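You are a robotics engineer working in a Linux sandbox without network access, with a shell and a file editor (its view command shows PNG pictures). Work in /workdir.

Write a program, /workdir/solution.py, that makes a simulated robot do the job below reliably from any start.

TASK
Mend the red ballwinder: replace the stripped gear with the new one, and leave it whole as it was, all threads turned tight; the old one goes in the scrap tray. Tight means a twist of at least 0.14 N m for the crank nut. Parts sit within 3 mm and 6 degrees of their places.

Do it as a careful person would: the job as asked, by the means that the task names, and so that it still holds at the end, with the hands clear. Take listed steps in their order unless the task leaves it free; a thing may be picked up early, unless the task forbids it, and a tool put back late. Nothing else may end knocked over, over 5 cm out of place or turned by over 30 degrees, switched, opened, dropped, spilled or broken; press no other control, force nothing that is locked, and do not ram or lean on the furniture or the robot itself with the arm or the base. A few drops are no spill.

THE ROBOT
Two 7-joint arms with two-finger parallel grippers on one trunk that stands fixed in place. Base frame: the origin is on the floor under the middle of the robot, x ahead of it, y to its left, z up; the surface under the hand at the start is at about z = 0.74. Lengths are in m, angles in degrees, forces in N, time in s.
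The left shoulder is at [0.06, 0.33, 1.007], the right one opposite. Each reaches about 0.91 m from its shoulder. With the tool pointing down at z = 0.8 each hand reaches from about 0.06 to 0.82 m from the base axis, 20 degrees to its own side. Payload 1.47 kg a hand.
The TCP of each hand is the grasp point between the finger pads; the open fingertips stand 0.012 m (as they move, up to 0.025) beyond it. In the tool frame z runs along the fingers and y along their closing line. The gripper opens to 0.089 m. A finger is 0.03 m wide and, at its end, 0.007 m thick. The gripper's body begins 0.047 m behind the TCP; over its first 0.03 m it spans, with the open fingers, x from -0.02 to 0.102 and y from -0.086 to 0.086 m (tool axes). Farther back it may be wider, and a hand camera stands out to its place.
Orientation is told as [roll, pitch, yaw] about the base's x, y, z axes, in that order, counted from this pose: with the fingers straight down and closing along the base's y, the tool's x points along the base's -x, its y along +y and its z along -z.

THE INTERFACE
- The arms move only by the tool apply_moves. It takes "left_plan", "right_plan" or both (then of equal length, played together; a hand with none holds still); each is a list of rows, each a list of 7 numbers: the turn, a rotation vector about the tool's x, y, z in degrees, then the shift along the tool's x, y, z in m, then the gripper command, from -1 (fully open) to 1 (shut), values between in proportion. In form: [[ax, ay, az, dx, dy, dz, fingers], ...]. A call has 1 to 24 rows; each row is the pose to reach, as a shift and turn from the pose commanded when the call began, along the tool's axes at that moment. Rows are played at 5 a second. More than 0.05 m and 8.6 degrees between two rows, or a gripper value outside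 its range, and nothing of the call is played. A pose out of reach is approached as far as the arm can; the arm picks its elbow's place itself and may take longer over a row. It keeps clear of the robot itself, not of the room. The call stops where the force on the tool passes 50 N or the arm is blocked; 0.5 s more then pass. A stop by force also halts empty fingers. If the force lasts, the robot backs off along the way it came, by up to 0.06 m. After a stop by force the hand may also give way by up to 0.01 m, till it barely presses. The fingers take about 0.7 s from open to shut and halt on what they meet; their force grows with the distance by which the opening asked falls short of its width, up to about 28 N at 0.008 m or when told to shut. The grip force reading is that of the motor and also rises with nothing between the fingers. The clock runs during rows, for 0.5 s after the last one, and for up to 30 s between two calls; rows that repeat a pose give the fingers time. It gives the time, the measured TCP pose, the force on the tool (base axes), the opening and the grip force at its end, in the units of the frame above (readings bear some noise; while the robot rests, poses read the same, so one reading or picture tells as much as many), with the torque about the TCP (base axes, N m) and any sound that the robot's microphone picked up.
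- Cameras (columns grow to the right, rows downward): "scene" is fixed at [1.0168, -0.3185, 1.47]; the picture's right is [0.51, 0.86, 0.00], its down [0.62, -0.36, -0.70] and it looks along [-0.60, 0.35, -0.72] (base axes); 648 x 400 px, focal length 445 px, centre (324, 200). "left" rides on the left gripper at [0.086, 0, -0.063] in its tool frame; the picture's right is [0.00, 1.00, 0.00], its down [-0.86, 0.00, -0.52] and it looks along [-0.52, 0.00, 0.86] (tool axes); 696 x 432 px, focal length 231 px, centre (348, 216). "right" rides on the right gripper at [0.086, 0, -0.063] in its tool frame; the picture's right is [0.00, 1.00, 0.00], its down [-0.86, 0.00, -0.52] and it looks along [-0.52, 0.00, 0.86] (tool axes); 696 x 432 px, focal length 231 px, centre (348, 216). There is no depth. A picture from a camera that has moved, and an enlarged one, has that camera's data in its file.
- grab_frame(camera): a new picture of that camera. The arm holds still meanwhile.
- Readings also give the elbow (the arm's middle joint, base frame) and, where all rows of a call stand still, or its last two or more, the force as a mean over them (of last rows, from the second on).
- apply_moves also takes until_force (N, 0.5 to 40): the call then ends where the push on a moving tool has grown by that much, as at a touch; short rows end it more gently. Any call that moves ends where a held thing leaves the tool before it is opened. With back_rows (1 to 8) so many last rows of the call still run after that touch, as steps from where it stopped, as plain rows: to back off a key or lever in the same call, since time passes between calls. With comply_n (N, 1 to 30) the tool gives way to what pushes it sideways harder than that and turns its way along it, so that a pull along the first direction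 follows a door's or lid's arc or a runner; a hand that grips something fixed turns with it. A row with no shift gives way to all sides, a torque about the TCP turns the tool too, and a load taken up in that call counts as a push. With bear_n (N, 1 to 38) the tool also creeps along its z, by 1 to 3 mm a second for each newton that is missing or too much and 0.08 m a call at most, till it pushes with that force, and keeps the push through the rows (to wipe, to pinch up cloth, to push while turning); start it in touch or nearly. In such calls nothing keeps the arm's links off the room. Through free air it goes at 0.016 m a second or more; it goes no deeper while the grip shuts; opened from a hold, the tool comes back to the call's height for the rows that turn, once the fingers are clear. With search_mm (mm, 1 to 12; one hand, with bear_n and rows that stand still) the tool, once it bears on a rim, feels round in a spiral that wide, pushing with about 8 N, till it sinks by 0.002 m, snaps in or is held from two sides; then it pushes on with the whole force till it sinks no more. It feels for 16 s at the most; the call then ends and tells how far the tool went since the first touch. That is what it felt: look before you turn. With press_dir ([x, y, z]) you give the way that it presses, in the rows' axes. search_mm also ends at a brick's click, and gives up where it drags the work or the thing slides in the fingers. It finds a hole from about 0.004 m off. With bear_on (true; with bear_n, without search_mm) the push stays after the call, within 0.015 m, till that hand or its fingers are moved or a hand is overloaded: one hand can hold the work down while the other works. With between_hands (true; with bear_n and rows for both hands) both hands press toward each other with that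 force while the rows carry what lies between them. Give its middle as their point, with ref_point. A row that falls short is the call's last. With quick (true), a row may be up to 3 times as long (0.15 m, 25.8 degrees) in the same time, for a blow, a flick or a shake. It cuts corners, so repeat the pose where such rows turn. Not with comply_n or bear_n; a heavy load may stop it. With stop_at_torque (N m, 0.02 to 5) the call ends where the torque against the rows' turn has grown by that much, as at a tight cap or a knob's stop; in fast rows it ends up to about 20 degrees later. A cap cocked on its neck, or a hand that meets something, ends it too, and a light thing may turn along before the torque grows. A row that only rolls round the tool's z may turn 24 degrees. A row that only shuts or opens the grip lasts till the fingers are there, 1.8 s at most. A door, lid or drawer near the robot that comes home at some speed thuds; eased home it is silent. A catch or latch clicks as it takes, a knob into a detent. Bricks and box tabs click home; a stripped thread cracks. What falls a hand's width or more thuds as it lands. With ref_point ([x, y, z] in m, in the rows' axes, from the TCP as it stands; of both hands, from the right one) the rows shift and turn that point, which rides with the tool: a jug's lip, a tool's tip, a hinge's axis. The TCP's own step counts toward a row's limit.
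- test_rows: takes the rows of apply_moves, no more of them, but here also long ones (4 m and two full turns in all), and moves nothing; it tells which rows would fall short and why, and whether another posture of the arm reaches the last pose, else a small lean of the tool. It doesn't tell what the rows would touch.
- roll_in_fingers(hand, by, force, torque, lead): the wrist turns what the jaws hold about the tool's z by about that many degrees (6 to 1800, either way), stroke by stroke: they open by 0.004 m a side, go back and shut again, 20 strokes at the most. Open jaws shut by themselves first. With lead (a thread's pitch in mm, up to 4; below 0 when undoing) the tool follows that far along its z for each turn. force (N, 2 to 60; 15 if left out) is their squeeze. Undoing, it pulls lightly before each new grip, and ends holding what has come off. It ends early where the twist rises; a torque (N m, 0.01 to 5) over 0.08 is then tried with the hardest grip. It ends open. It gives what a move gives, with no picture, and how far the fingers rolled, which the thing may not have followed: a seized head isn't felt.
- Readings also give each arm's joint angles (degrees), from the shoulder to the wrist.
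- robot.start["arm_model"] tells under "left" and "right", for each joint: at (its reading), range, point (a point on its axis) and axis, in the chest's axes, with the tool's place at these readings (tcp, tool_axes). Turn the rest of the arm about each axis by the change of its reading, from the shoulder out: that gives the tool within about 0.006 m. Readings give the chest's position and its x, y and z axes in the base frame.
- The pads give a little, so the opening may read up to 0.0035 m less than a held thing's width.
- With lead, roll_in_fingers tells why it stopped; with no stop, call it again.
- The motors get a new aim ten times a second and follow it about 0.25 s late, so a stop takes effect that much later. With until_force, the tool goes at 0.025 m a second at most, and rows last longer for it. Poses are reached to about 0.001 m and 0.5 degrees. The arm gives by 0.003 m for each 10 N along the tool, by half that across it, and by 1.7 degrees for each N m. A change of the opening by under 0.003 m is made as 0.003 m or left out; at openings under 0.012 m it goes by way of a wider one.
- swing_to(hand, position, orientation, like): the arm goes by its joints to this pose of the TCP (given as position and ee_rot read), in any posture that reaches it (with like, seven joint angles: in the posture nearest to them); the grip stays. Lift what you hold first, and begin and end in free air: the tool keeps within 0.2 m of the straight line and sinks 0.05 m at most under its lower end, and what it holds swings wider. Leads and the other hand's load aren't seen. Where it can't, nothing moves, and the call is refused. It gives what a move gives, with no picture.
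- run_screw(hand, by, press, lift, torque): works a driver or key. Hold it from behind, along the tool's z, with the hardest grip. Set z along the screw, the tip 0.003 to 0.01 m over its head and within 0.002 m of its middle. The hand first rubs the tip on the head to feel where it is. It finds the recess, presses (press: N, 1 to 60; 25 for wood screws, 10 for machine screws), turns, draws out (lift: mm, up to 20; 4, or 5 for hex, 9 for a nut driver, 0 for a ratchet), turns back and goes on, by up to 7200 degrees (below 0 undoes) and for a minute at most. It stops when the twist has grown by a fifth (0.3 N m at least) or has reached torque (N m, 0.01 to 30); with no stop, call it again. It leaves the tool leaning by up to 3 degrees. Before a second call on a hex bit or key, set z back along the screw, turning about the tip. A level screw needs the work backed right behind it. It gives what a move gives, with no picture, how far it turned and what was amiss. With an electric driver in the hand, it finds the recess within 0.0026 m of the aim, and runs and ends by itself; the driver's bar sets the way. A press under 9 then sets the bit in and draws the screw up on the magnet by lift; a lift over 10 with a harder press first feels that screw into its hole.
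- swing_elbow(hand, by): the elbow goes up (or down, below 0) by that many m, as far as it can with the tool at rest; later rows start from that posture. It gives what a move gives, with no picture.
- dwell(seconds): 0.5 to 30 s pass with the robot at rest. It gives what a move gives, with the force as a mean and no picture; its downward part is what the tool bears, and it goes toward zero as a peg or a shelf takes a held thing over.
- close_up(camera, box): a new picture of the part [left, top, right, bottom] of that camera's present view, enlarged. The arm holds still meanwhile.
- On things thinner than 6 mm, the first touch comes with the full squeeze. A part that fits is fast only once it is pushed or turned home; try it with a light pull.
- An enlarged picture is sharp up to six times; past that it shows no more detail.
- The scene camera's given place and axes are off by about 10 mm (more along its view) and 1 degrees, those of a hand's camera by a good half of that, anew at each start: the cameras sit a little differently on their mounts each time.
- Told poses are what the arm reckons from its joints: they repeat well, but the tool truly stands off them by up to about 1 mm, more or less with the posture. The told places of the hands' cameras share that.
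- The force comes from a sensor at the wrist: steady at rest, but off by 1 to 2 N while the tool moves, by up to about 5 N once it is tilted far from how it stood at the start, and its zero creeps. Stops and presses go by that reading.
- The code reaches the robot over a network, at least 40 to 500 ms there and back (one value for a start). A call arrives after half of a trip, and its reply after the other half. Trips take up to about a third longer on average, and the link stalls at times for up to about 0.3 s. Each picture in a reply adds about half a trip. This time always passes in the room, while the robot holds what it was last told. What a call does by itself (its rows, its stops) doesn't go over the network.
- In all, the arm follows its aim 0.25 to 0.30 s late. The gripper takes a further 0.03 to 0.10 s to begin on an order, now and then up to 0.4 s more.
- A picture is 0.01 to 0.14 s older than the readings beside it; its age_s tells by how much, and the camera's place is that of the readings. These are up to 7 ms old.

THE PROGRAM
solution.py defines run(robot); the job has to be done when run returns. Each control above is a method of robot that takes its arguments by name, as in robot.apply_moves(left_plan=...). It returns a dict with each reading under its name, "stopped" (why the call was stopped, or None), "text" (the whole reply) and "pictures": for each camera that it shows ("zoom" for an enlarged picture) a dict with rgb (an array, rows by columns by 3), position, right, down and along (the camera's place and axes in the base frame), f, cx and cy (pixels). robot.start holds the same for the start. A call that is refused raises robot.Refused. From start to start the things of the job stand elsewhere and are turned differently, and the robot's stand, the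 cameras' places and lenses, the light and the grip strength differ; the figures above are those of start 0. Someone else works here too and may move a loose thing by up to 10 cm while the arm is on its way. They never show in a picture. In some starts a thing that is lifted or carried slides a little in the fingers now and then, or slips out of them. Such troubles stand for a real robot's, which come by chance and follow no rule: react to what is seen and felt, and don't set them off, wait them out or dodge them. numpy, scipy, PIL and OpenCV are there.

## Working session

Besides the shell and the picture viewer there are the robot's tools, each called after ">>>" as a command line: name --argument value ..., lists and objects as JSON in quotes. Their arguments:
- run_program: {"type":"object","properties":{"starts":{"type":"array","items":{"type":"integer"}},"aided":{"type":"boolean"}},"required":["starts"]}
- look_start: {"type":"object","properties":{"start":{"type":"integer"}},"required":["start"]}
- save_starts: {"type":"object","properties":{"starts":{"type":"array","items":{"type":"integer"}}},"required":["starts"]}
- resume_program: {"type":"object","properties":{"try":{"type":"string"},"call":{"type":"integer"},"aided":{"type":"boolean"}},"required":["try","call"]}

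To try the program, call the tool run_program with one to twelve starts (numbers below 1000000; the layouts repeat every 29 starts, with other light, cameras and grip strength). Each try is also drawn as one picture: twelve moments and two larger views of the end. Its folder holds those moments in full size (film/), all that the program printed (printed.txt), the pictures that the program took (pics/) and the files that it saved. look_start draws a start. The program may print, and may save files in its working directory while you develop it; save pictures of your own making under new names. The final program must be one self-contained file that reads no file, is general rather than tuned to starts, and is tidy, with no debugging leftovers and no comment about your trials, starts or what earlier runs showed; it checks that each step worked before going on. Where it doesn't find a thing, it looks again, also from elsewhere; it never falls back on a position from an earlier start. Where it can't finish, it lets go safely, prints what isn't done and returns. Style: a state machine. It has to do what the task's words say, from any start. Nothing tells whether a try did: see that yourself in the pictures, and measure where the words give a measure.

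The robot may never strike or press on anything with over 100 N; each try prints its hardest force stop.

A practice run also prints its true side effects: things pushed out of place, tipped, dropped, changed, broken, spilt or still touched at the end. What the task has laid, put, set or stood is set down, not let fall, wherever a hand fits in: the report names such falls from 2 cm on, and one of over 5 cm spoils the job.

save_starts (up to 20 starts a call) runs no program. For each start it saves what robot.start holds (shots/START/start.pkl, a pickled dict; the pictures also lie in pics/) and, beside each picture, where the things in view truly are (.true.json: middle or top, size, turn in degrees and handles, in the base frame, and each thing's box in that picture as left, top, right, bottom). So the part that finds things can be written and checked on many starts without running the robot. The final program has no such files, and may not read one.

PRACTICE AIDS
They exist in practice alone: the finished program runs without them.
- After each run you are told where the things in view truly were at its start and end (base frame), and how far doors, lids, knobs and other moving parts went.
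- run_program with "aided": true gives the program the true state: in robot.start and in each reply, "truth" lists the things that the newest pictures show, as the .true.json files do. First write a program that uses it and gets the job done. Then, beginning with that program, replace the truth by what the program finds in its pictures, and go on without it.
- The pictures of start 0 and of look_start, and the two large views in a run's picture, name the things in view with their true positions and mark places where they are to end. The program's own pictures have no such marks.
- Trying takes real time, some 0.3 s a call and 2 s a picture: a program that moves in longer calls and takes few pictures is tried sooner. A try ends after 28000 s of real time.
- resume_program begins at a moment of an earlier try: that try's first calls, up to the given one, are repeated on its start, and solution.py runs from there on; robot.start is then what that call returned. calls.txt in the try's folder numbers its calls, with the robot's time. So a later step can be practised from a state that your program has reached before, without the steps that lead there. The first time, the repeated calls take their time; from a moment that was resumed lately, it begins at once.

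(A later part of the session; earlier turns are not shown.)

View /tmp/m.png

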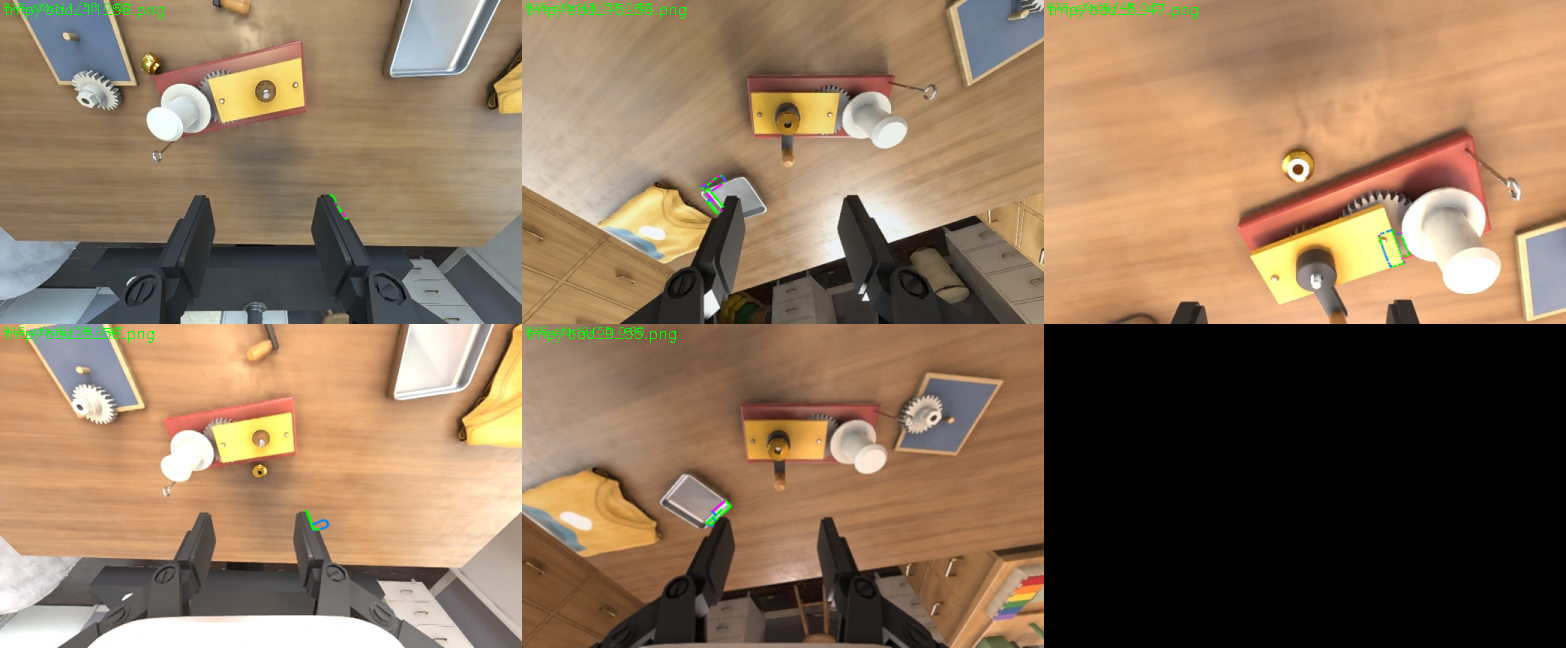

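```bash
cd /workdir && ls && wc -l src/*.py && cat src/a_geo.py
```

```text
__pycache__
build.sh
dev
m.py
mont.py
pics
runs
shots
solution.py
src
start0
tab.py
  316 src/a_geo.py
  211 src/b_vis.py
  191 src/c_arm.py
  254 src/d_bench.py
  299 src/e_job.py
  444 src/f_run.py
 1715 total
"""Replace the stripped gear of the red ballwinder.

The parts are found by fitting edge models to the hand cameras' pictures. A state
machine takes the winder apart, scraps the old gear and builds it up again.
Lengths are in m and angles in degrees; only the models are drawn in mm.
"""
import enum
import functools
import itertools
from dataclasses import dataclass, replace

import cv2
import numpy as np
from scipy.optimize import least_squares
from scipy.spatial.transform import Rotation

MM = 0.001
TABLE = 0.74
UP = np.array([0.0, 0.0, 1.0])
TOOL_DOWN = np.diag([-1.0, 1.0, -1.0])


class Setback(Exception):
    """A step didn't work; the job takes stock and tries again."""


# ---------------------------------------------------------------- geometry

def turn(x=0.0, y=0.0, z=0.0):
    return Rotation.from_rotvec([x, y, z], degrees=True).as_matrix()


def turn_vector(R):
    return Rotation.from_matrix(R).as_rotvec(degrees=True)


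def wrap(angle, period=360.0):
    return (angle + period / 2) % period - period / 2


def heading(angle):
    return np.array([np.cos(np.radians(angle)), np.sin(np.radians(angle)), 0.0])


def bearing(v):
    return np.degrees(np.arctan2(v[1], v[0]))


def yaw_and_lean(R):
    """Splits R into a turn about the vertical and a lean after it (a turn vector)."""
    axis = np.cross(UP, R[:, 2])
    sine = np.linalg.norm(axis)
    angle = np.degrees(np.arctan2(sine, R[2, 2]))
    lean = axis / sine * angle if sine > 1e-9 else np.array([angle, 0.0, 0.0])
    return bearing((turn(*-lean) @ R)[:, 0]), lean


class Pose:
    """A place and its axes; `pose @ other` carries a pose or points along."""

    def __init__(self, p=(0, 0, 0), R=np.eye(3)):
        self.p, self.R = np.array(p, float), np.array(R, float)

    @staticmethod
    def step(d):
        """The pose for three shifts in mm and three turns."""
        return Pose(np.asarray(d[:3]) * MM, turn(*d[3:]))

    def __matmul__(self, other):
        if isinstance(other, Pose):
            return Pose(self.p + self.R @ other.p, self.R @ other.R)
        return np.asarray(other, float) @ self.R.T + self.p

    def shifted(self, v):
        return Pose(self.p + v, self.R)

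    @property
    def inverse(self):
        return Pose(-self.R.T @ self.p, self.R.T)

    @property
    def yaw(self):
        return yaw_and_lean(self.R)[0]

    @property
    def tilt(self):
        return np.degrees(np.arccos(np.clip(self.R[2, 2], -1, 1)))

    def gap(self, other):
        return np.linalg.norm(self.p - other.p), np.linalg.norm(turn_vector(self.R.T @ other.R))


# ---------------------------------------------------------------- models

def circle(radius, count, x=0.0, y=0.0, phase=0.0):
    a = np.radians(phase + np.arange(count) * 360 / count)
    return np.column_stack([x + radius * np.cos(a), y + radius * np.sin(a)])


def rectangle(x0, x1, y0, y1):
    return np.array([[x0, y0], [x1, y0], [x1, y1], [x0, y1]], float)


def teeth(count, x=0.0, phase=0.0):
    """The outline of a gear of module 2."""
    tooth = np.array([[count - 2.5, -2], [count + 2, -0.95], [count + 2, 0.95], [count - 2.5, 2]])
    turns = [turn(z=phase + 360 * k / count)[:2, :2] for k in range(count)]
    return np.vstack([tooth @ R.T for R in turns]) + [x, 0]


def at_height(outline, z):
    return np.column_stack([outline, np.full(len(outline), z)]) * MM


class Shape:
    """The edges that show in a picture, and the convex solids that hide things or are in the way."""

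    def __init__(self):
        self.points, self.tangents, self.surface = np.zeros((3, 0, 3))
        self.core = np.zeros((0, 3))    # points at which its colour shows
        self.round_sides, self.solids = [], []

    def line(self, a, b, count):
        along = (np.arange(count)[:, None] + 0.5) / count
        self.points = np.vstack([self.points, a + (b - a) * along])
        self.tangents = np.vstack([self.tangents, np.tile((b - a) / np.linalg.norm(b - a), (count, 1))])

    def loop(self, outline, z, spacing):
        corners = at_height(outline, z)
        for a, b in zip(corners, np.roll(corners, -1, 0)):
            self.line(a, b, max(1, round(np.linalg.norm(b - a) / MM / spacing)))

    def ring(self, radius, z, count, x=0.0, y=0.0):
        self.points = np.vstack([self.points, at_height(circle(radius, count, x, y), z)])
        self.tangents = np.vstack([self.tangents, at_height(circle(1 / MM, count, phase=90), 0)])

    def solid(self, low_outline, z0, z1, high_outline=None):
        low = at_height(low_outline, z0)
        high = at_height(low_outline if high_outline is None else high_outline, z1)
        normals = np.cross(np.roll(low, -1, 0) - low, high - low)
        normals /= np.linalg.norm(normals, axis=1)[:, None]
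        offsets = np.r_[(normals * low).sum(1), high[0, 2], -low[0, 2]]
        self.solids.append((np.vstack([low, high]), np.vstack([normals, UP, -UP]), offsets))
        rings = [low + (high - low) * f for f in np.linspace(0, 1, 2 + int((z1 - z0) / 15))]
        rings += [cap.mean(0) + (cap - cap.mean(0)) * f for cap in (low, high) for f in (0.4, 0.7, 0.85)]
        dots = [np.linspace(a, b, 1 + int(np.linalg.norm(b - a) / 0.005), endpoint=False)
                for ring in rings for a, b in zip(ring, np.roll(ring, -1, 0))]
        self.surface = np.vstack([self.surface, *dots])
        self.core = np.vstack([self.core, 0.8 * np.vstack(dots) + 0.1 * (low + high).mean(0)])

    def cone(self, r0, z0, r1, z1, count=0, x=0.0, y=0.0):
        """A round solid; `count` points mark each side of its silhouette."""
        self.solid(circle(r0, 16, x, y), z0, z1, circle(r1, 16, x, y))
        if count:
            self.round_sides.append((np.array([x, y, 0]) * MM, r0 * MM, z0 * MM, r1 * MM, z1 * MM, count))

    def edges(self, eye):
        """Edge points and their directions, with the silhouettes as seen from `eye`."""
        points, tangents = [self.points], [self.tangents]
        for centre, r0, z0, r1, z1, count in self.round_sides:
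            away = eye - centre
            cosine = (r0 + (r1 - r0) * (eye[2] - z0) / (z1 - z0)) / np.hypot(*away[:2])
            for side in (1, -1) if abs(cosine) < 1 else ():
                out = heading(bearing(away) + side * np.degrees(np.arccos(cosine)))
                a, b = centre + r0 * out + z0 * UP, centre + r1 * out + z1 * UP
                points.append(a + (b - a) * (np.arange(count)[:, None] + 0.5) / count)
                tangents.append(np.tile((b - a) / np.linalg.norm(b - a), (count, 1)))
        return np.vstack(points), np.vstack(tangents)

    def hides(self, points, eye):
        hidden = np.zeros(len(points), bool)
        for _, normals, offsets in self.solids:
            rate = (eye - points) @ normals.T
            rate[np.abs(rate) < 1e-12] = 1e-12
            t = (offsets - 0.12 * MM - points @ normals.T) / rate
            hidden |= np.where(rate > 0, t, 1).min(1) > np.where(rate < 0, t, 0).max(1)
        return hidden

    def contains(self, points):
        return np.any([(points @ normals.T < offsets - MM).all(1) for _, normals, offsets in self.solids], axis=0)


PINS = (-37, 56.5)
SPINDLE_TOP = 73.6 * MM


def winder_shape():
    """The winder without its loose parts: origin under the spindle, x toward the spool."""
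    s = Shape()
    s.solid(rectangle(-55, 145, -45, 45), 0, 20)
    s.cone(11, 20, 11, 23)
    s.ring(11, 23, 40)
    s.cone(4, 23, 4, 72.2, 20)
    s.cone(4, 72.2, 3, 73.6)
    s.ring(3, 73.6, 20)
    for x in PINS:
        s.cone(6, 20, 6, 36, x=x)
        s.ring(6, 36, 24, x)
        s.cone(3, 36, 3, 44, 3, x)
        s.cone(3, 44, 1.8, 47, x=x)
        s.ring(1.8, 47, 10, x)
    s.cone(29.5, 23, 29.5, 33, x=PINS[1])
    s.loop(teeth(32, PINS[1], 180 / 32), 33, 5)
    s.cone(30, 49, 30, 52, x=101)
    s.ring(30, 52, 48, 101)
    s.cone(16, 52, 16, 111, 12, 101)
    s.cone(18, 111, 14, 116, x=101)
    s.cone(2, 20, 8, 105, x=137, y=37)
    s.core = at_height([(x, y) for x in range(-45, 60, 8) for y in (-38, 38)], 20)
    return s


def gear_shape():
    s = Shape()
    s.cone(21.5, 0, 21.5, 10)
    s.loop(teeth(24), 10, 2.5)
    s.cone(12, 10, 12, 23, 6)
    s.ring(12, 10, 36)
    s.ring(12, 23, 36)
    boss = circle(9.85, 6, phase=30)
    s.solid(boss, 23, 32)
    s.loop(boss, 23, 2)
    s.loop(boss, 32, 1.2)
    for a, b in zip(at_height(boss, 23), at_height(boss, 32)):
        s.line(a, b, 4)
    s.ring(4.35, 32, 36)
    s.cone(26.4, 0, 26.4, 1)
    s.loop(teeth(24), 0, 5)
    s.ring(4.35, 0, 16)
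    s.surface = np.vstack([s.surface, at_height(circle(26, 32), 10)])
    return s


def guard_shape():
    s = Shape()
    plate = rectangle(-46, 65.5, -27, 27)
    s.solid(plate, 0, 8)
    s.loop(plate, 0, 3)
    s.loop(plate, 8, 3)
    s.ring(13, 8, 40)
    for x in PINS:
        s.ring(3.6, 8, 12, x)
    return s


def crank_shape():
    s = Shape()
    s.cone(16, 0, 16, 15, 8)
    s.cone(16, 15, 15, 16)
    s.ring(16, 0, 40)
    s.ring(15, 16, 48)
    s.ring(4.5, 16, 24)
    s.loop(circle(10.6, 6, phase=30), 0, 3)
    arm = rectangle(-7.6, 7.6, -52.7, -12)
    s.solid(arm, 8.8, 15.4)
    s.loop(arm, 8.8, 3)
    s.loop(arm, 15.4, 3)
    for a, b in zip(at_height(arm[:2], 8.8), at_height(arm[:2], 15.4)):
        s.line(a, b, 3)
    black = s.core
    s.cone(6.4, 15.4, 8.5, 43, 10, y=-45)
    s.cone(8.5, 43, 5, 49, 3, y=-45)
    s.ring(5, 49, 16, y=-45)
    s.core = black
    return s


def nut_shape():
    s = Shape()
    s.cone(8.5, 0, 8.5, 2.7, 2)
    s.cone(8.5, 2.7, 12.85, 5)
    s.cone(12.85, 5, 12.85, 14, 6)
    s.cone(12.85, 14, 12.2, 15)
    for radius, z, count in ((4.8, 0, 20), (8.5, 0, 32), (12.85, 5, 32), (12.2, 15, 48), (4.75, 15, 28)):
        s.ring(radius, z, count)
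    return s


def tray_shape():
    s = Shape()
    corners = [circle(8, 12, *(57.35 * heading(a + 45))[:2], phase=a)[:4] for a in range(0, 360, 90)]
    s.loop(np.vstack(corners), 18.9, 3)
    s.solid(rectangle(-42, 42, -42, 42), 0, 4)
    for x0, x1, y0, y1 in ((-50, -46, -46, 46), (46, 50, -46, 46), (-46, 46, -50, -46), (-46, 46, 46, 50)):
        s.solid(rectangle(x0, x1, y0, y1), 12, 18.5)
    return s


def board_shape():
    s = Shape()
    s.solid(rectangle(-55, 55, -55, 55), 0, 8)
    s.loop(rectangle(-49, 49, -49, 49), 8, 3)
    s.cone(3.5, 8, 3.5, 23, 12)
    s.ring(3, 23, 16)
    return s


def fingertip(opening):
    """How far the fingertips stand beyond the TCP; they move on an arc."""
    return np.sqrt(0.0485 ** 2 - ((opening - 0.023) / 2) ** 2) - 0.0232


@functools.lru_cache(maxsize=64)
def hand_shape(opening, with_body):
    """The gripper in the hand's frame: z runs up the arm, x away from the camera."""
    s = Shape()
    tip, half = -fingertip(opening) / MM, opening / 2 / MM
    for side in (1, -1):
        for x, y0, y1, z0, z1 in ((15, 0, 7, tip, tip + 42), (9, 7, 14, tip + 15, tip + 42),
                                  (17, 0, 42, tip + 41, 48)):
            s.solid(rectangle(-x, x, *sorted([side * (half + y0), side * (half + y1)])), z0, z1)
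    if with_body:
        s.solid(rectangle(-102, 20, -half - 42, half + 42), 47, 77)
        s.solid(circle(55, 12), 77, 200)
        s.surface = np.vstack([s.surface, *(at_height(circle(r, 72), z) for r in (80, 105, 130) for z in (200, 290))])
    return s
```

```bash
cd /workdir && cat src/b_vis.py
```

```text
# ---------------------------------------------------------------- vision

# How freely a fit may shift (mm) and turn a thing, by axis.
ON_TABLE = (20, 20, 0.01, 0.01, 0.01, 10)
UPRIGHT = (20, 20, 20, 0.01, 0.01, 10)
LOOSE = (20, 20, 20, 15, 15, 15)


def told_camera(picture):
    u, _, vt = np.linalg.svd(np.array([picture["right"], picture["down"], picture["along"]]).T)
    return Pose(picture["position"], u @ vt)


def edge_maps(image):
    """For twelve directions, how clearly an edge runs that way at each pixel."""
    image = cv2.GaussianBlur(image, (0, 0), 0.8)
    scale = 0.25 / (image.mean(2, keepdims=True) + 40)
    gx, gy = (cv2.Sobel(image, cv2.CV_32F, dx, 1 - dx) * scale for dx in (1, 0))
    xx, xy, yy = (gx * gx).sum(2), (gx * gy).sum(2), (gy * gy).sum(2)
    strength, total = np.tanh(np.sqrt(xx + yy) / 0.2), xx + yy + 1e-9
    maps = []
    for c, s, _ in (heading(a).tolist() for a in range(0, 180, 15)):
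        share = (xx * s * s - 2 * xy * s * c + yy * c * c) / total
        maps.append(strength * share * share * share)
    return maps


def tint_of(rgb):
    """How warm and how pink colours are, whatever their brightness."""
    return np.log(rgb + 8.0) @ np.array([[1, 1], [0, -2], [-1, 1]], np.float32)


def some_of(rows, count):
    return rows[np.linspace(0, len(rows) - 1, min(count, len(rows))).astype(int)]


def distinct(poses, count, shift, angle=180):
    """The first poses that differ from one another by a shift or an angle."""
    kept = []
    for pose in poses:
        if len(kept) < count and all(np.linalg.norm(pose.p - other.p) > shift or pose.gap(other)[1] > angle
                                     for other in kept):
            kept.append(pose)
    return kept


def group_edges(group, eye):
    """The edge points that show apart from `eye`, and their directions. A group is a list of (shape, pose)."""
    edges = [(place, *shape.edges(place.inverse @ eye)) for shape, place in group]
    points = np.vstack([place @ p for place, p, _ in edges])
    tangents = np.vstack([t @ place.R.T for place, _, t in edges])
    shown = np.flatnonzero(~hidden(points, eye, group))
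    rays = points[shown] - eye
    cells = np.rint(rays / np.linalg.norm(rays, axis=1)[:, None] * np.linalg.norm(eye) / (1.6 * MM))
    apart = np.sort(shown[np.unique(cells @ [1, 1e4, 1e8], return_index=True)[1]])
    return points[apart], tangents[apart]


def hidden(points, eye, things):
    covered = np.zeros(len(points), bool)
    for shape, pose in things:
        covered |= shape.hides(pose.inverse @ points, pose.inverse @ eye)
    return covered


class View:
    """A picture and its camera."""

    def __init__(self, picture, mount, fingers, table_tint):
        self.image = cv2.GaussianBlur(np.asarray(picture["rgb"], np.float32), (0, 0), 0.8)
        self.focal, self.centre = picture["f"], np.array([picture["cx"], picture["cy"]])
        self.told = told_camera(picture)
        self.camera = self.told @ mount
        self.fingers, self.table_tint = fingers, table_tint

    def project(self, points):
        seen = (points - self.camera.p) @ self.camera.R
        return self.centre + self.focal * seen[..., :2] / np.maximum(seen[..., 2:], 1e-4)

    def inside(self, pixels):
        return ((pixels > 4) & (pixels < np.array(self.image.shape[1::-1]) - 4)).all(-1)

    def sample(self, pixels, image=None):
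        pixels = (pixels - 0.5).astype(np.float32)
        return cv2.remap(self.image if image is None else image, pixels[..., 0], pixels[..., 1],
                         cv2.INTER_LINEAR, borderMode=cv2.BORDER_REPLICATE)

    def edges(self, group, pose, others=()):
        """The group's edge points in view: in its own frame, as pixels, and their normals there."""
        points, tangents = group_edges(group, pose.inverse @ self.camera.p)
        pixels = self.project(pose @ points)
        along = self.project(pose @ (points + tangents * 1e-4)) - pixels
        length = np.linalg.norm(along, axis=1)
        seen = self.inside(pixels) & (length > 1e-6)
        seen[seen] = ~hidden(pose @ points[seen], self.camera.p, [*others, self.fingers])
        return points[seen], pixels[seen], along[seen, ::-1] * [1, -1] / length[seen, None]

    def nearest_edges(self, pixels, normals, reach):
        """How far along each normal the likeliest edge lies, and how clear it is."""
        steps = np.arange(-reach - 2.0, reach + 3)
        lines = pixels[:, None] + steps[:, None] * normals[:, None]
        across = normals[:, None, ::-1] * [-1, 1]
        colours = sum(self.sample(lines + k * across) for k in (-1.5, 0, 1.5)) / 3
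        slope = np.linalg.norm(colours[:, 2:] - colours[:, :-2], axis=2)
        contrast = slope / (colours[:, 1:-1].mean(2) + 40)
        peaks = (slope[:, 1:-1] >= slope[:, 2:]) & (slope[:, 1:-1] > slope[:, :-2])
        merit = peaks * np.tanh(contrast[:, 1:-1] / 0.25) * np.exp(-0.5 * (steps[2:-2] / (0.6 * reach)) ** 2)
        i, j = np.arange(len(pixels)), merit.argmax(1) + 1
        a, b, c = slope[i, j - 1], slope[i, j], slope[i, j + 1]
        offsets = steps[j + 1] + np.clip(0.5 * (a - c) / np.minimum(a - 2 * b + c, -1e-6), -0.5, 0.5)
        return offsets, np.clip((contrast[i, j] - 0.03) / 0.08, 0, 1) * (merit.max(1) > 0)

    def fit(self, group, pose, spread, others=(), slack=2.5):
        """Draws a group onto the picture's edges from `slack` mm off; gives (match, pose)."""
        per_mm = self.focal * MM / np.linalg.norm(pose.p - self.camera.p)
        spread, change = np.array(spread, float), np.zeros(6)

        def placed(d):
            return Pose(pose.p + d[:3] * MM, turn(*d[3:]) @ pose.R)

        for reach in np.geomspace(max(3, slack * per_mm), 2.6, 3 if slack < 1 else 6).round().astype(int):
            points, pixels, normals = self.edges(group, placed(change), others)
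            if len(points) < 30:
                return 0.0, pose
            offsets, weights = self.nearest_edges(pixels, normals, reach)
            slopes = np.column_stack([((self.project(placed(change + d) @ points) - pixels) * normals).sum(1)
                                      for d in np.eye(6) * 0.01]) / 0.01
            step = np.zeros(6)
            for scale in (0.6, 0.4, 0.25, 0.2):
                weighted = slopes.T * weights / (1 + ((slopes @ step - offsets) / (scale * reach)) ** 2) ** 2
                step = np.linalg.solve(weighted @ slopes + np.diag(spread ** -2),
                                       weighted @ offsets - change / spread ** 2)
            change = change + step
        match = (weights * np.exp(-((slopes @ step - offsets) / 1.5) ** 2)).sum() / (len(points) + 10)
        return match, placed(change)

    def best_fit(self, group, guesses, spread, others=(), slack=2.5):
        return max((self.fit(group, guess, spread, others, slack) for guess in guesses), key=lambda f: f[0])

    def from_above(self, x, y, z):
        """The picture as a map of the level plane at z."""
        pixels = self.project(np.stack([x, y, np.full_like(x, z)], -1))
        row, column = np.array(x.shape) // 2
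        stride = np.linalg.norm(pixels[row, column + 1] - pixels[row, column])
        image = cv2.GaussianBlur(self.image, (0, 0), min(0.4 * stride, 8)) if stride > 2 else None
        return self.sample(pixels, image), self.inside(pixels)

    def search(self, group, tint, rests, centre, half, cell):
        """Slides a group, lying in each of its rests, over a square round `centre`; gives poses, the best first."""
        extent = max(np.linalg.norm(place @ shape.surface, axis=1).max() for shape, place in group)
        n, rim = int(half / cell), int((extent + max(np.hypot(*rest.p[:2]) for rest in rests)) / cell) + 3
        ticks = np.arange(-n - rim, n + rim + 1) * cell
        x, y = np.meshgrid(ticks + centre[0], ticks + centre[1])

        @functools.cache
        def maps(level):
            image, seen = self.from_above(x, y, centre[2] + level * 2 * cell)
            tinted = self.has_tint(image, tint).astype(np.float32)
            patches = np.maximum(tinted - cv2.blur(tinted, (int(2.5 * extent / cell),) * 2), 0)
            return [m * seen for m in (*edge_maps(image), patches)]

        def mean_along(points, layers):
            total = np.zeros((2 * n + 1,) * 2, np.float32)
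            cells = np.rint(points / [cell, cell, 2 * cell]).astype(int) + [rim, rim, 0]
            for (column, row, level), layer in zip(cells.tolist(), layers):
                total += maps(level)[layer][row:row + 2 * n + 1, column:column + 2 * n + 1]
            return total / len(points)

        found, eye, core = [], self.camera.p - centre, some_of(group[0][0].core, 24)
        for rest in rests:
            points, tangents = group_edges(group, rest.inverse @ eye)
            points, tangents = rest @ some_of(points, 120), some_of(tangents, 120) @ rest.R.T
            directions = np.rint(bearing((tangents - np.outer(tangents[:, 2], eye / eye[2])).T) / 15).astype(int)
            score = mean_along(points, directions % 12) * (0.3 + mean_along(rest @ core, [12] * len(core)))
            for _ in range(1 + 40 // (len(rests) + 7)):
                _, best, _, (column, row) = cv2.minMaxLoc(score)
                found.append((best, rest.shifted(centre + np.array([column - n, row - n, 0]) * cell)))
                cv2.circle(score, (column, row), max(3, n // 12), 0, -1)
        return [pose for _, pose in sorted(found, key=lambda f: -f[0])]

    def colours(self, points):
        return self.sample(self.project(points)[None])[0]

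    def has_tint(self, rgb, ranges):
        difference = tint_of(rgb) - self.table_tint
        return ((difference > np.array(ranges)[:, 0]) & (difference < np.array(ranges)[:, 1])).all(-1)

    def behind(self, point, z):
        """The place at height z that the camera sees in line with this point."""
        ray = point - self.camera.p
        return point + ray * (z - point[2]) / ray[2]


def solve_mount(sightings, guess):
    """The camera's mounting error and the pose on the table of the thing that all sightings show."""
    def unpack(d):
        return Pose.step(d[:6]), Pose([*guess.p[:2] + d[6:8] * MM, TABLE], turn(z=guess.yaw + d[8]))

    def misses(d):
        mount, pose = unpack(d)
        for view, points, pixels in sightings:
            view.camera = view.told @ mount
            yield (view.project(pose @ points) - pixels) * np.linalg.norm(pose.p - view.camera.p) / view.focal

    def cost(d):
        return np.concatenate([d[:3] / 8, d[3:6] / 0.5, *(m.ravel() / np.sqrt(len(m)) / (0.08 * MM) for m in misses(d))])

    best = least_squares(cost, np.zeros(9)).x
    return *unpack(best), max(np.linalg.norm(m, axis=1).mean() for m in misses(best))
```

```bash
cd /workdir && cat src/c_arm.py src/d_bench.py
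```

```text
# ---------------------------------------------------------------- arms

FULL_OPENING = 0.0888
UPPER_ARM, FOREARM, WRIST_OFFSET, WRIST_TO_TCP = 0.2977, 0.3512, 0.076, 0.2468
UPPER_ARM_BEND, FOREARM_BEND = 10.16, 12.77
LIFTED = TABLE + 0.12
PICTURE = np.array([696, 432])


class Link:
    """The robot and its newest readings."""

    def __init__(self, robot):
        self.robot, self.readings = robot, robot.start

    def call(self, control, **arguments):
        try:
            reply = getattr(self.robot, control)(**arguments)
        except self.robot.Refused as refusal:
            raise Setback(f"{control} was refused: {refusal}") from None
        if "left_position" in reply:
            self.readings = reply
        return reply


class Arm:
    """One arm. Its poses are those of the hand: level when the fingers point straight down."""

    def __init__(self, link, side):
        self.link, self.side, self.sign = link, side, 1 if side == "left" else -1
        start = link.readings
        chest = Pose(start["chest position"], np.array(start["chest axes"]).T)
        self.shoulder = chest @ [0.06, 0.33 * self.sign, 0]
        self.aim = self.pose
        self.fingers = -1.0
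        picture = start["pictures"][side]
        self.focal, self.told_mount = picture["f"], self.pose.inverse @ told_camera(picture)
        self.table_tint = np.median(tint_of(np.asarray(picture["rgb"])[80:280, 150:550]), axis=(0, 1))
        self.mount, self.calibrated = Pose(), False

    def reading(self, name):
        return self.link.readings[f"{self.side}_{name}"]

    @property
    def pose(self):
        return Pose(self.reading("position"), Rotation.from_euler("xyz", self.reading("ee_rot"), True).as_matrix())

    @property
    def opening(self):
        return float(self.reading("gripper_width"))

    def spare_reach(self, hand):
        x, y, z = (hand @ [0, 0, WRIST_TO_TCP] - self.shoulder) @ hand.R
        return UPPER_ARM + FOREARM - np.hypot(np.hypot(x, y) - WRIST_OFFSET, z)

    def wrist_angle(self, hand):
        """How far the hand is rolled, 0 to 360; the wrist can't pass the ends."""
        return (hand.yaw - self.outward(hand @ [0, 0, WRIST_TO_TCP])) % 360

    def strain(self, hand):
        """How awkward a pose is for this arm; endless if it can't take it, or lift a part from there."""
        spare = self.spare_reach(hand.shifted(max(0.0, LIFTED - hand.p[2]) * UP))
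        sideways = abs(np.degrees(np.arcsin(hand.R[:, 2] @ heading(self.outward(hand.p) + 90))))
        rolled = abs(self.wrist_angle(hand) - 180) + 0.6 * sideways
        camera_is_low = hand.R[2, 0] > 0.52
        if spare < 0.003 or rolled > 168 or sideways > 47 or hand.tilt > 60 or camera_is_low:
            return np.inf
        return (hand.tilt / 20 + (sideways / 20) ** 2 + max(0, 0.03 - spare) * 60 + max(0, spare - 0.3) * 15
                + (max(0, rolled - 125) / 30) ** 2)

    def outward(self, point):
        return bearing(point - self.shoulder)

    def drawn_in(self, hand, spare):
        """The pose, shifted toward the shoulder if it leaves less reach to spare than that."""
        while self.spare_reach(hand) < spare:
            hand = hand.shifted(-0.002 * heading(self.outward(hand.p)))
        return hand

    def viewpoint(self, point, distance, wrist_angle):
        """A pose that points at `point`, leaning outward only as far as the reach asks."""
        outward = self.outward(point)
        for lean in range(0, 50, 3):
            R = turn(*(lean * heading(outward - 90))) @ turn(z=outward + wrist_angle)
            hand = Pose(point + distance * R[:, 2], R)
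            if self.spare_reach(hand) > 0.015:
                return hand
        raise Setback(f"too far for the {self.side} hand to look at")

    def between(self, start, goal, step, turn_step=8.0):
        """Poses from start (left out) to goal, rolling the way that the wrist allows."""
        (yaw0, lean0), (yaw1, lean1) = yaw_and_lean(start.R), yaw_and_lean(goal.R)
        roll = wrap(yaw1 - yaw0)
        if abs(roll) > 30:
            joint = 180 + self.sign * self.reading("joint angles")[6]
            begin = joint + wrap(self.wrist_angle(start) - joint) if start is self.aim else self.wrist_angle(start)
            allowed = self.wrist_angle(goal) - begin + self.outward(goal.p) - self.outward(start.p)
            roll = allowed + wrap(roll - allowed)
        count = np.ceil(max(np.linalg.norm(goal.p - start.p) / step,
                            np.hypot(roll, np.linalg.norm(lean1 - lean0)) / turn_step, 1))
        return [Pose(start.p + (goal.p - start.p) * f, turn(*(lean0 + (lean1 - lean0) * f)) @ turn(z=yaw0 + roll * f))
                for f in np.arange(1, count + 1) / count]

    def play(self, poses, **options):
        """Runs through poses; gives the reason if the robot stopped on the way."""
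        for first in range(0, len(poses), 24):
            part = poses[first:first + 24]
            moves = [self.aim.inverse @ pose for pose in part]
            rows = [[*(TOOL_DOWN @ turn_vector(m.R)).tolist(), *(TOOL_DOWN @ m.p).tolist(), self.fingers]
                    for m in moves]
            stopped = self.link.call("apply_moves", **{f"{self.side}_plan": rows}, **options)["stopped"]
            shift, angle = self.pose.gap(part[-1])
            if not stopped and (shift > 0.008 or angle > 4):
                stopped = "the hand fell short"
            self.aim = self.pose if stopped else part[-1]
            if stopped:
                return stopped
        return None

    def move(self, *goals, step=0.025):
        poses = [self.aim]
        for goal in goals:
            poses += self.between(poses[-1], goal, step)
        stopped = self.play(poses[1:])
        if stopped:
            raise Setback(f"the {self.side} hand was stopped: {stopped}")

    def feel(self, goal, force, step):
        """Goes toward goal; True if it touched something first."""
        return self.play(self.between(self.aim, goal, step), until_force=force) is not None

    def feel_round(self):
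        """Bears down lightly and feels round in a spiral until the held part sinks."""
        self.play([self.aim] * 3, bear_n=5, search_mm=2, press_dir=(TOOL_DOWN @ self.aim.R.T @ -UP).tolist())
        self.aim = self.pose

    def settle(self, goal, point=(0, 0, -0.025)):
        """Takes out what the joints' friction leaves of the way to goal, judged at a point of the hand."""
        for attempt in range(8):
            now = self.pose
            miss, angle = goal @ point - now @ point, now.gap(goal)[1]
            if np.hypot(*miss[:2]) < (0.3 + 0.04 * attempt) * MM and abs(miss[2]) < 0.8 * MM and angle < 1:
                break
            R = turn(*(0.5 * turn_vector(goal.R @ now.R.T))) @ self.aim.R if angle > 0.7 else self.aim.R
            self.play([Pose(self.aim @ point + 0.8 * miss - R @ point, R)])

    def set_opening(self, opening):
        self.fingers = float(np.clip(1 - 2 * opening / FULL_OPENING, -1, 1))
        self.play([self.aim])

    def swing(self, position, yaw):
        """Goes to a level pose by the joints, with the elbow straight above the arm's line."""
        hand = Pose(position, turn(z=yaw))
        wrist = hand @ [0, 0, WRIST_TO_TCP] - self.shoulder
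        out = np.hypot(*wrist[:2]) - WRIST_OFFSET
        a, b, d = UPPER_ARM, FOREARM, min(np.hypot(out, wrist[2]), UPPER_ARM + FOREARM - 1e-4)
        shoulder = np.degrees(np.arctan2(out, wrist[2]) - np.arccos((a * a + d * d - b * b) / (2 * a * d)))
        elbow = np.degrees(np.arccos((d * d - a * a - b * b) / (2 * a * b)))
        shoulder, elbow = shoulder - UPPER_ARM_BEND, elbow + UPPER_ARM_BEND + FOREARM_BEND
        joints = [-self.sign * self.outward(hand.p), shoulder, 0, elbow, 0, 180 - shoulder - elbow,
                  self.sign * (self.wrist_angle(hand) - 180)]
        stopped = self.link.call("swing_to", hand=self.side, position=hand.p.tolist(),
                                 orientation=[0, 0, float(wrap(yaw))], like=[float(q) for q in joints])["stopped"]
        self.aim = self.pose
        if stopped:
            raise Setback(f"the {self.side} arm was stopped: {stopped}")

    def roll(self, **arguments):
        """Turns the thing between the fingers, stroke by stroke."""
        reply = self.link.call("roll_in_fingers", hand=self.side, **arguments)
        self.aim = self.pose
        self.fingers = 1.0 if self.reading("grasp_force") > 5 else 1 - 2 * self.opening / FULL_OPENING
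        return reply["stopped"] or ""

    def camera(self, hand):
        return hand @ self.told_mount @ self.mount

    def view(self, point=None, radius=None):
        """The whole picture, or a close-up of the ball of `radius` round `point`."""
        if point is None:
            picture = self.link.call("grab_frame", camera=self.side)["pictures"][self.side]
        else:
            seen = self.camera(self.pose).inverse @ point
            depth = max(seen[2], 0.02)
            half = PICTURE / PICTURE[1] * np.clip(self.focal * radius * np.linalg.norm(seen) / depth ** 2, 36, 216)
            middle = np.clip(PICTURE / 2 + self.focal * seen[:2] / depth, half, PICTURE - half)
            box = np.rint([*(middle - half), *(middle + half)]).astype(int).tolist()
            picture = self.link.call("close_up", camera=self.side, box=box)["pictures"]["zoom"]
        return View(picture, self.mount, (hand_shape(round(self.opening, 3), False), self.pose), self.table_tint)


# ---------------------------------------------------------------- the things on the bench

# Ranges of warmth and pinkness, counted from those of the table top.
RED = ((-0.1, 1), (0.15, 2))
YELLOW = ((-0.2, 3), (-2, -0.3))
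BRONZE = ((0.1, 0.5), (-0.32, -0.07))
GREY = ((-0.62, -0.2), (-0.1, 0.15))
BLUE = ((-2, -0.4), (-0.1, 0.3))
ANY_YAW = tuple(range(0, 360, 15))


def spun(step, span=360, lean=np.eye(3)):
    return [turn(z=yaw) @ lean for yaw in range(0, span, step)]


def pinches(width, place, yaws, roll=0):
    """Places where two fingers can hold a part: a width, and a frame whose y is their closing line."""
    return [(width * MM, Pose(np.array(place) * MM, turn(z=yaw) @ turn(x=roll))) for yaw in yaws]


@dataclass(frozen=True)
class Kind:
    shape: Shape
    tint: tuple
    middle: tuple           # of a ball that holds it
    radius: float
    stable: list            # the turns in which it lies on a level top, the upright one first
    spread: tuple = LOOSE
    steepest: int = 0       # how far it may be tilted when it leans on something
    symmetry: int = 360
    lookalikes: tuple = ()  # yaws at which most of its edges fit as well
    seat: float = 0.0       # height on the winder
    seat_yaws: tuple = (0,)
    entry: float = SPINDLE_TOP  # height at which it begins to fit closely
    width: float = 0.0      # between the fingers
    tips: tuple = ()        # where the middle of the fingertips goes
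    grip_yaws: tuple = ()
    pitches: tuple = (0,)
    pinches: tuple = ()

    def lying(self, turns):
        """Its poses in these turns, with its middle over the origin and its lowest point level with it."""
        return [Pose(-R @ self.middle * [1, 1, 0] - (self.shape.surface @ R[2]).min() * UP, R) for R in turns]

    def rests(self):
        return self.lying(self.stable)

    def leanings(self):
        leans = [turn(x=tilt) @ turn(z=yaw) for tilt in range(15, self.steepest + 1, 15)
                 for yaw in np.arange(0, self.symmetry, 5 if self.symmetry < 360 else 15 / heading(tilt)[1])]
        return self.lying([R for lean in leans for R in spun(15, lean=lean)])

    def grips(self):
        """Ways to hold it for fitting: (its pose in the hand's frame, its width, how poor a grip that is)."""
        for (rank, yaw), pitch in itertools.product(enumerate(self.grip_yaws), self.pitches):
            tips = Pose(self.tips + 0.015 * abs(heading(pitch)[1]) * UP, turn(z=yaw) @ turn(y=pitch))
            second_best = rank if len(self.grip_yaws) == 2 else 0
            yield (tips @ Pose(fingertip(self.width) * UP)).inverse, self.width, (pitch / 8) ** 2 + second_best

    def rough_grips(self, pose):
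        """Ways to get hold of it at all, however it lies."""
        for pitch, flip, skew in itertools.product(range(0, 360, 6), (0, 180), (0, -10, 10)):
            approach = Pose(R=turn(y=pitch) @ turn(z=flip) @ turn(x=skew))
            for width, frame in self.pinches:
                if (pose.R @ frame.R @ approach.R)[2, 2] < 0.66:
                    continue
                for x, y, depth in itertools.product((0, -8, 8), (0, -3, 3), (9, 6, 3.5)):
                    z = fingertip(width) - depth * MM - width / 2 * abs(heading(skew)[1])
                    hand = frame @ approach @ Pose((x * MM, y * MM, z))
                    yield hand.inverse, width, abs(skew) / 4 + abs(x) / 8 + abs(y) / 3 + 8 / depth

    def fits_between_fingers(self, held, width):
        x, y, z = (held @ self.shape.surface).T
        between = (np.abs(x) < 0.016) & (z > -fingertip(width))
        return z.max() < 0.04 and np.abs(y[between]).max() < width / 2 + 0.005


GEAR = Kind(gear_shape(), GREY, (0, 0, 0.014), 0.03,
            spun(5, 15) + [R for yaw in (0, 5, 10) for R in spun(10, lean=turn(x=123) @ turn(z=yaw))],
            steepest=135, symmetry=15, lookalikes=(15, 30, 45), seat=0.023, seat_yaws=ANY_YAW[::4],
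            width=0.024, tips=(0, 0, 0.0125), grip_yaws=ANY_YAW, pitches=(0, -6, 6, -12, 12, -18, 18),
            pinches=(*pinches(24, (0, 0, 20), ANY_YAW[:12]), *pinches(52, (0, 0, 5), ANY_YAW[:12])))
KINDS = {
    "winder": Kind(winder_shape(), RED, (0.012, 0, 0.045), 0.06, spun(4), UPRIGHT),
    "tray": Kind(tray_shape(), GREY, (0, 0, 0.015), 0.065, spun(5, 90), ON_TABLE),
    "board": Kind(board_shape(), BLUE, (0, 0, 0.01), 0.07, spun(5, 90), ON_TABLE),
    "new gear": GEAR,
    "old gear": replace(GEAR, tint=BRONZE),
    "guard": Kind(guard_shape(), YELLOW, (0.01, 0, 0.006), 0.06, spun(4), steepest=90,
                  seat=0.036, entry=0.047, width=0.054, tips=(0.01, 0, 0.0012), grip_yaws=(0, 180),
                  pinches=tuple(pinch for x in (10, -28, 48) for pinch in (
                      *pinches(54, (x, 0, 7), [0]), *pinches(8, (x, 22, 4), [0], 90), *pinches(8, (x, -22, 4), [0], 90)))),
    "crank": Kind(crank_shape(), GREY, (0, -0.016, 0.018), 0.042,
                  [R for x, y in ((13.5, 0), (-147, 0), (9, 92), (9, -92)) for R in spun(6, lean=turn(x=x) @ turn(y=y))],
                  steepest=165, seat=0.046, entry=0.066,
                  width=0.032, tips=(0, 0, 0.003), grip_yaws=(-90, 90), pitches=(0, -6, 6, -12, 12),
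                  pinches=(*pinches(32, (0, 0, 8), [90]), *pinches(68.7, (0, -18.3, 11), [0]),
                           *pinches(16.5, (0, -45, 37), ANY_YAW[:12:3]), *pinches(16, (0, 0, 8), [0], 90))),
    "nut": Kind(nut_shape(), YELLOW, (0, 0, 0.009), 0.018, [turn(), turn(x=180), *spun(10, lean=turn(x=90))],
                steepest=165, symmetry=1, seat=0.0628, seat_yaws=ANY_YAW,
                width=0.026, tips=(0, 0, 0.0047), grip_yaws=ANY_YAW,
                pinches=(*pinches(26, (0, 0, 7.5), ANY_YAW[:12]), *pinches(15, (0, 0, 7.5), [0], 90))),
}
PARTS = ("nut", "crank", "guard", "old gear", "new gear")
FINISHED_STACK = ["new gear", "guard", "crank", "nut"]
LEDGES = (0, 0.022, 0.045, 0.066)   # heights at which a fallen part may come to lie
TRAY_FLOOR = 0.004
THREAD_LENGTH = 0.0075
GOOD_MATCH, SURE_MATCH = 0.5, 0.66


def colour_share(view, name, pose, others=()):
    """How much of a thing in this pose shows the colour that it should."""
    kind = KINDS[name]
    core = pose @ kind.shape.core
    shown = ~hidden(core, view.camera.p, [*others, view.fingers])
    right = view.has_tint(view.colours(core), kind.tint) & view.inside(view.project(core))
    return (right & shown).sum() / max(shown.sum(), len(core) / 3)


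def shows_peg(view, board):
    """The board has a wooden peg in the middle of its blue mat; the tray is of one colour."""
    peg, mat = (np.median(view.colours(board @ at_height(circle(radius, 12), z)), axis=0) + 5
                for radius, z in ((1.5, 21), (22, 8)))
    return peg[0] / peg[2] > 1.3 * mat[0] / mat[2]


class Relief:
    """A map of the highest point at each place, with things grown by a margin."""

    CELL, CORNER, SIZE = 0.002, np.array([0.0, -0.9]), np.array([600, 900])

    def __init__(self, things, margin):
        heights = np.full(self.SIZE[::-1], TABLE, np.float32)
        solids = [pose @ corners for shape, pose in things for corners, _, _ in shape.solids]
        for corners in sorted(solids, key=lambda c: c[:, 2].max()):
            cv2.fillConvexPoly(heights, cv2.convexHull(self.cells(corners)), float(corners[:, 2].max()))
        for shape, pose in things:
            np.maximum.at(heights, tuple(self.cells(pose @ shape.points).T[::-1]), (pose @ shape.points)[:, 2])
        across = 2 * round(margin / self.CELL) + 1
        self.heights = cv2.dilate(heights, cv2.getStructuringElement(cv2.MORPH_ELLIPSE, (across, across)))

    @classmethod
    def cells(cls, points):
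        return np.clip(np.rint((points[:, :2] - cls.CORNER) / cls.CELL), 0, cls.SIZE - 1).astype(np.int32)

    def headroom(self, points):
        columns, rows = self.cells(points).T
        return (points[:, 2] - self.heights[rows, columns]).min()


class Bench:
    """Where everything was last seen. The stack lists what is on the spindle, lowest first."""

    def __init__(self):
        self.pose = {"winder": Pose()}
        self.stack = ["old gear", "guard", "crank", "nut"]
        self.pose.update({name: self.seat(name) for name in self.stack})
        self.bare = np.zeros(Relief.SIZE[::-1], bool)

    def seat(self, name):
        return self.pose["winder"] @ Pose(KINDS[name].seat * UP)

    def off_seat(self, name):
        """A part's pose as seen from its seat."""
        return self.seat(name).inverse @ self.pose[name]

    def is_seated(self, name):
        off = self.off_seat(name)
        height = THREAD_LENGTH + 0.002 if name == "nut" else 0.003 if name == "crank" else 0.0015
        yaw = min(abs(wrap(off.yaw - allowed)) for allowed in KINDS[name].seat_yaws)
        return (np.hypot(*off.p[:2]) < 0.0025 and off.p[2] < height and off.tilt < (9 if name == "crank" else 4)
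                and (name == "nut" or yaw < 12))

    def is_on_spindle(self, name):
        part = self.pose["winder"].inverse @ self.pose[name]
        return np.hypot(*part.p[:2]) < 0.008 and part.p[2] < SPINDLE_TOP and part.tilt < 25

    def is_astray(self, name):
        """Whether a part lies overturned, leaning or on top of something."""
        if name in self.stack or name not in self.pose or name == "old gear" and self.is_scrapped():
            return False
        kind, pose = KINDS[name], self.pose[name]
        return (pose @ kind.shape.surface)[:, 2].min() > TABLE + 0.014 or pose.R[2] @ kind.stable[0][2] < 0.9

    def is_scrapped(self):
        if "old gear" in self.stack or not {"old gear", "tray"} <= set(self.pose):
            return False
        x, y, z = self.pose["tray"].inverse @ (self.pose["old gear"] @ GEAR.middle)
        return max(abs(x), abs(y)) < 0.03 and z < 0.033

    def members(self, name):
        return [name, *self.stack] if name == "winder" else [name]

    def group(self, name):
        if name != "winder":
            return [(KINDS[name].shape, Pose())]
        return [(KINDS[n].shape, self.pose[name].inverse @ self.pose[n]) for n in self.members(name)]

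    def things(self, without=()):
        return [(KINDS[name].shape, pose) for name, pose in self.pose.items() if name not in without]

    def note(self, name, pose):
        """Records where a thing is; the stack goes with the winder."""
        if name == "winder":
            motion = pose @ self.pose[name].inverse
            self.pose.update({n: motion @ self.pose[n] for n in self.stack})
        self.pose[name] = pose
        if name in PARTS and name not in self.stack and self.is_on_spindle(name):
            self.stack.append(name)

    def forget(self, name):
        del self.pose[name]
        if name in self.stack:
            self.stack.remove(name)

    def has_room(self, name, pose):
        """Whether a thing could lie like this: on something, and inside nothing else."""
        shape, others = KINDS[name].shape, self.things(without=[name])
        if any(other.contains(place.inverse @ (pose @ shape.core)).mean() > 0.1 for other, place in others):
            return False
        points = pose @ shape.surface
        lowest = points[:, 2].min() - TABLE
        return abs(lowest) < 0.006 or lowest > 0 and Relief(others, 0.004).headroom(points) < 0.006

    def note_bare_table(self, view):
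        """Marks the places that look like the plain table top in this picture."""
        x, y = (np.indices(Relief.SIZE[::-1])[::-1].T * Relief.CELL + Relief.CORNER).T
        image, seen = view.from_above(x, y, TABLE)
        image = cv2.GaussianBlur(image, (0, 0), 1.5) + 10
        tint = image / image.sum(2, keepdims=True)
        near = seen & (np.hypot(x - self.pose["winder"].p[0], y - self.pose["winder"].p[1]) < 0.3)
        if near.any():
            rough = np.abs(np.log(image / cv2.GaussianBlur(image, (0, 0), 5))).max(2) > 0.1
            self.bare |= seen & ~rough & (np.linalg.norm(tint - np.median(tint[near], 0), axis=2) < 0.06)

    def note_clutter(self, points):
        (left, top), (right, bottom) = np.percentile(Relief.cells(points), (0, 100), axis=0).astype(int)
        self.bare[top:bottom, left:right] = False

    def free_spots(self, name, near):
        """Places on the table with room for a part and the fingers, the best first."""
        room = KINDS[name].radius + 0.025
        taken = Relief(self.things(without=[name]), room).heights > TABLE + MM
        across = round(2 * room / Relief.CELL)
        clutter = 1 - cv2.blur(self.bare.astype(np.float32), (across, across))
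        spots = np.array([(x, y, TABLE) for x in np.arange(0.36, 0.76, 0.02) for y in np.arange(-0.4, 0.41, 0.02)])
        columns, rows = Relief.cells(spots).T
        cost = np.linalg.norm((spots - near)[:, :2], axis=1) + 2 * clutter[rows, columns]
        return [spots[i] for i in np.argsort(cost) if not taken[rows[i], columns[i]]]
```

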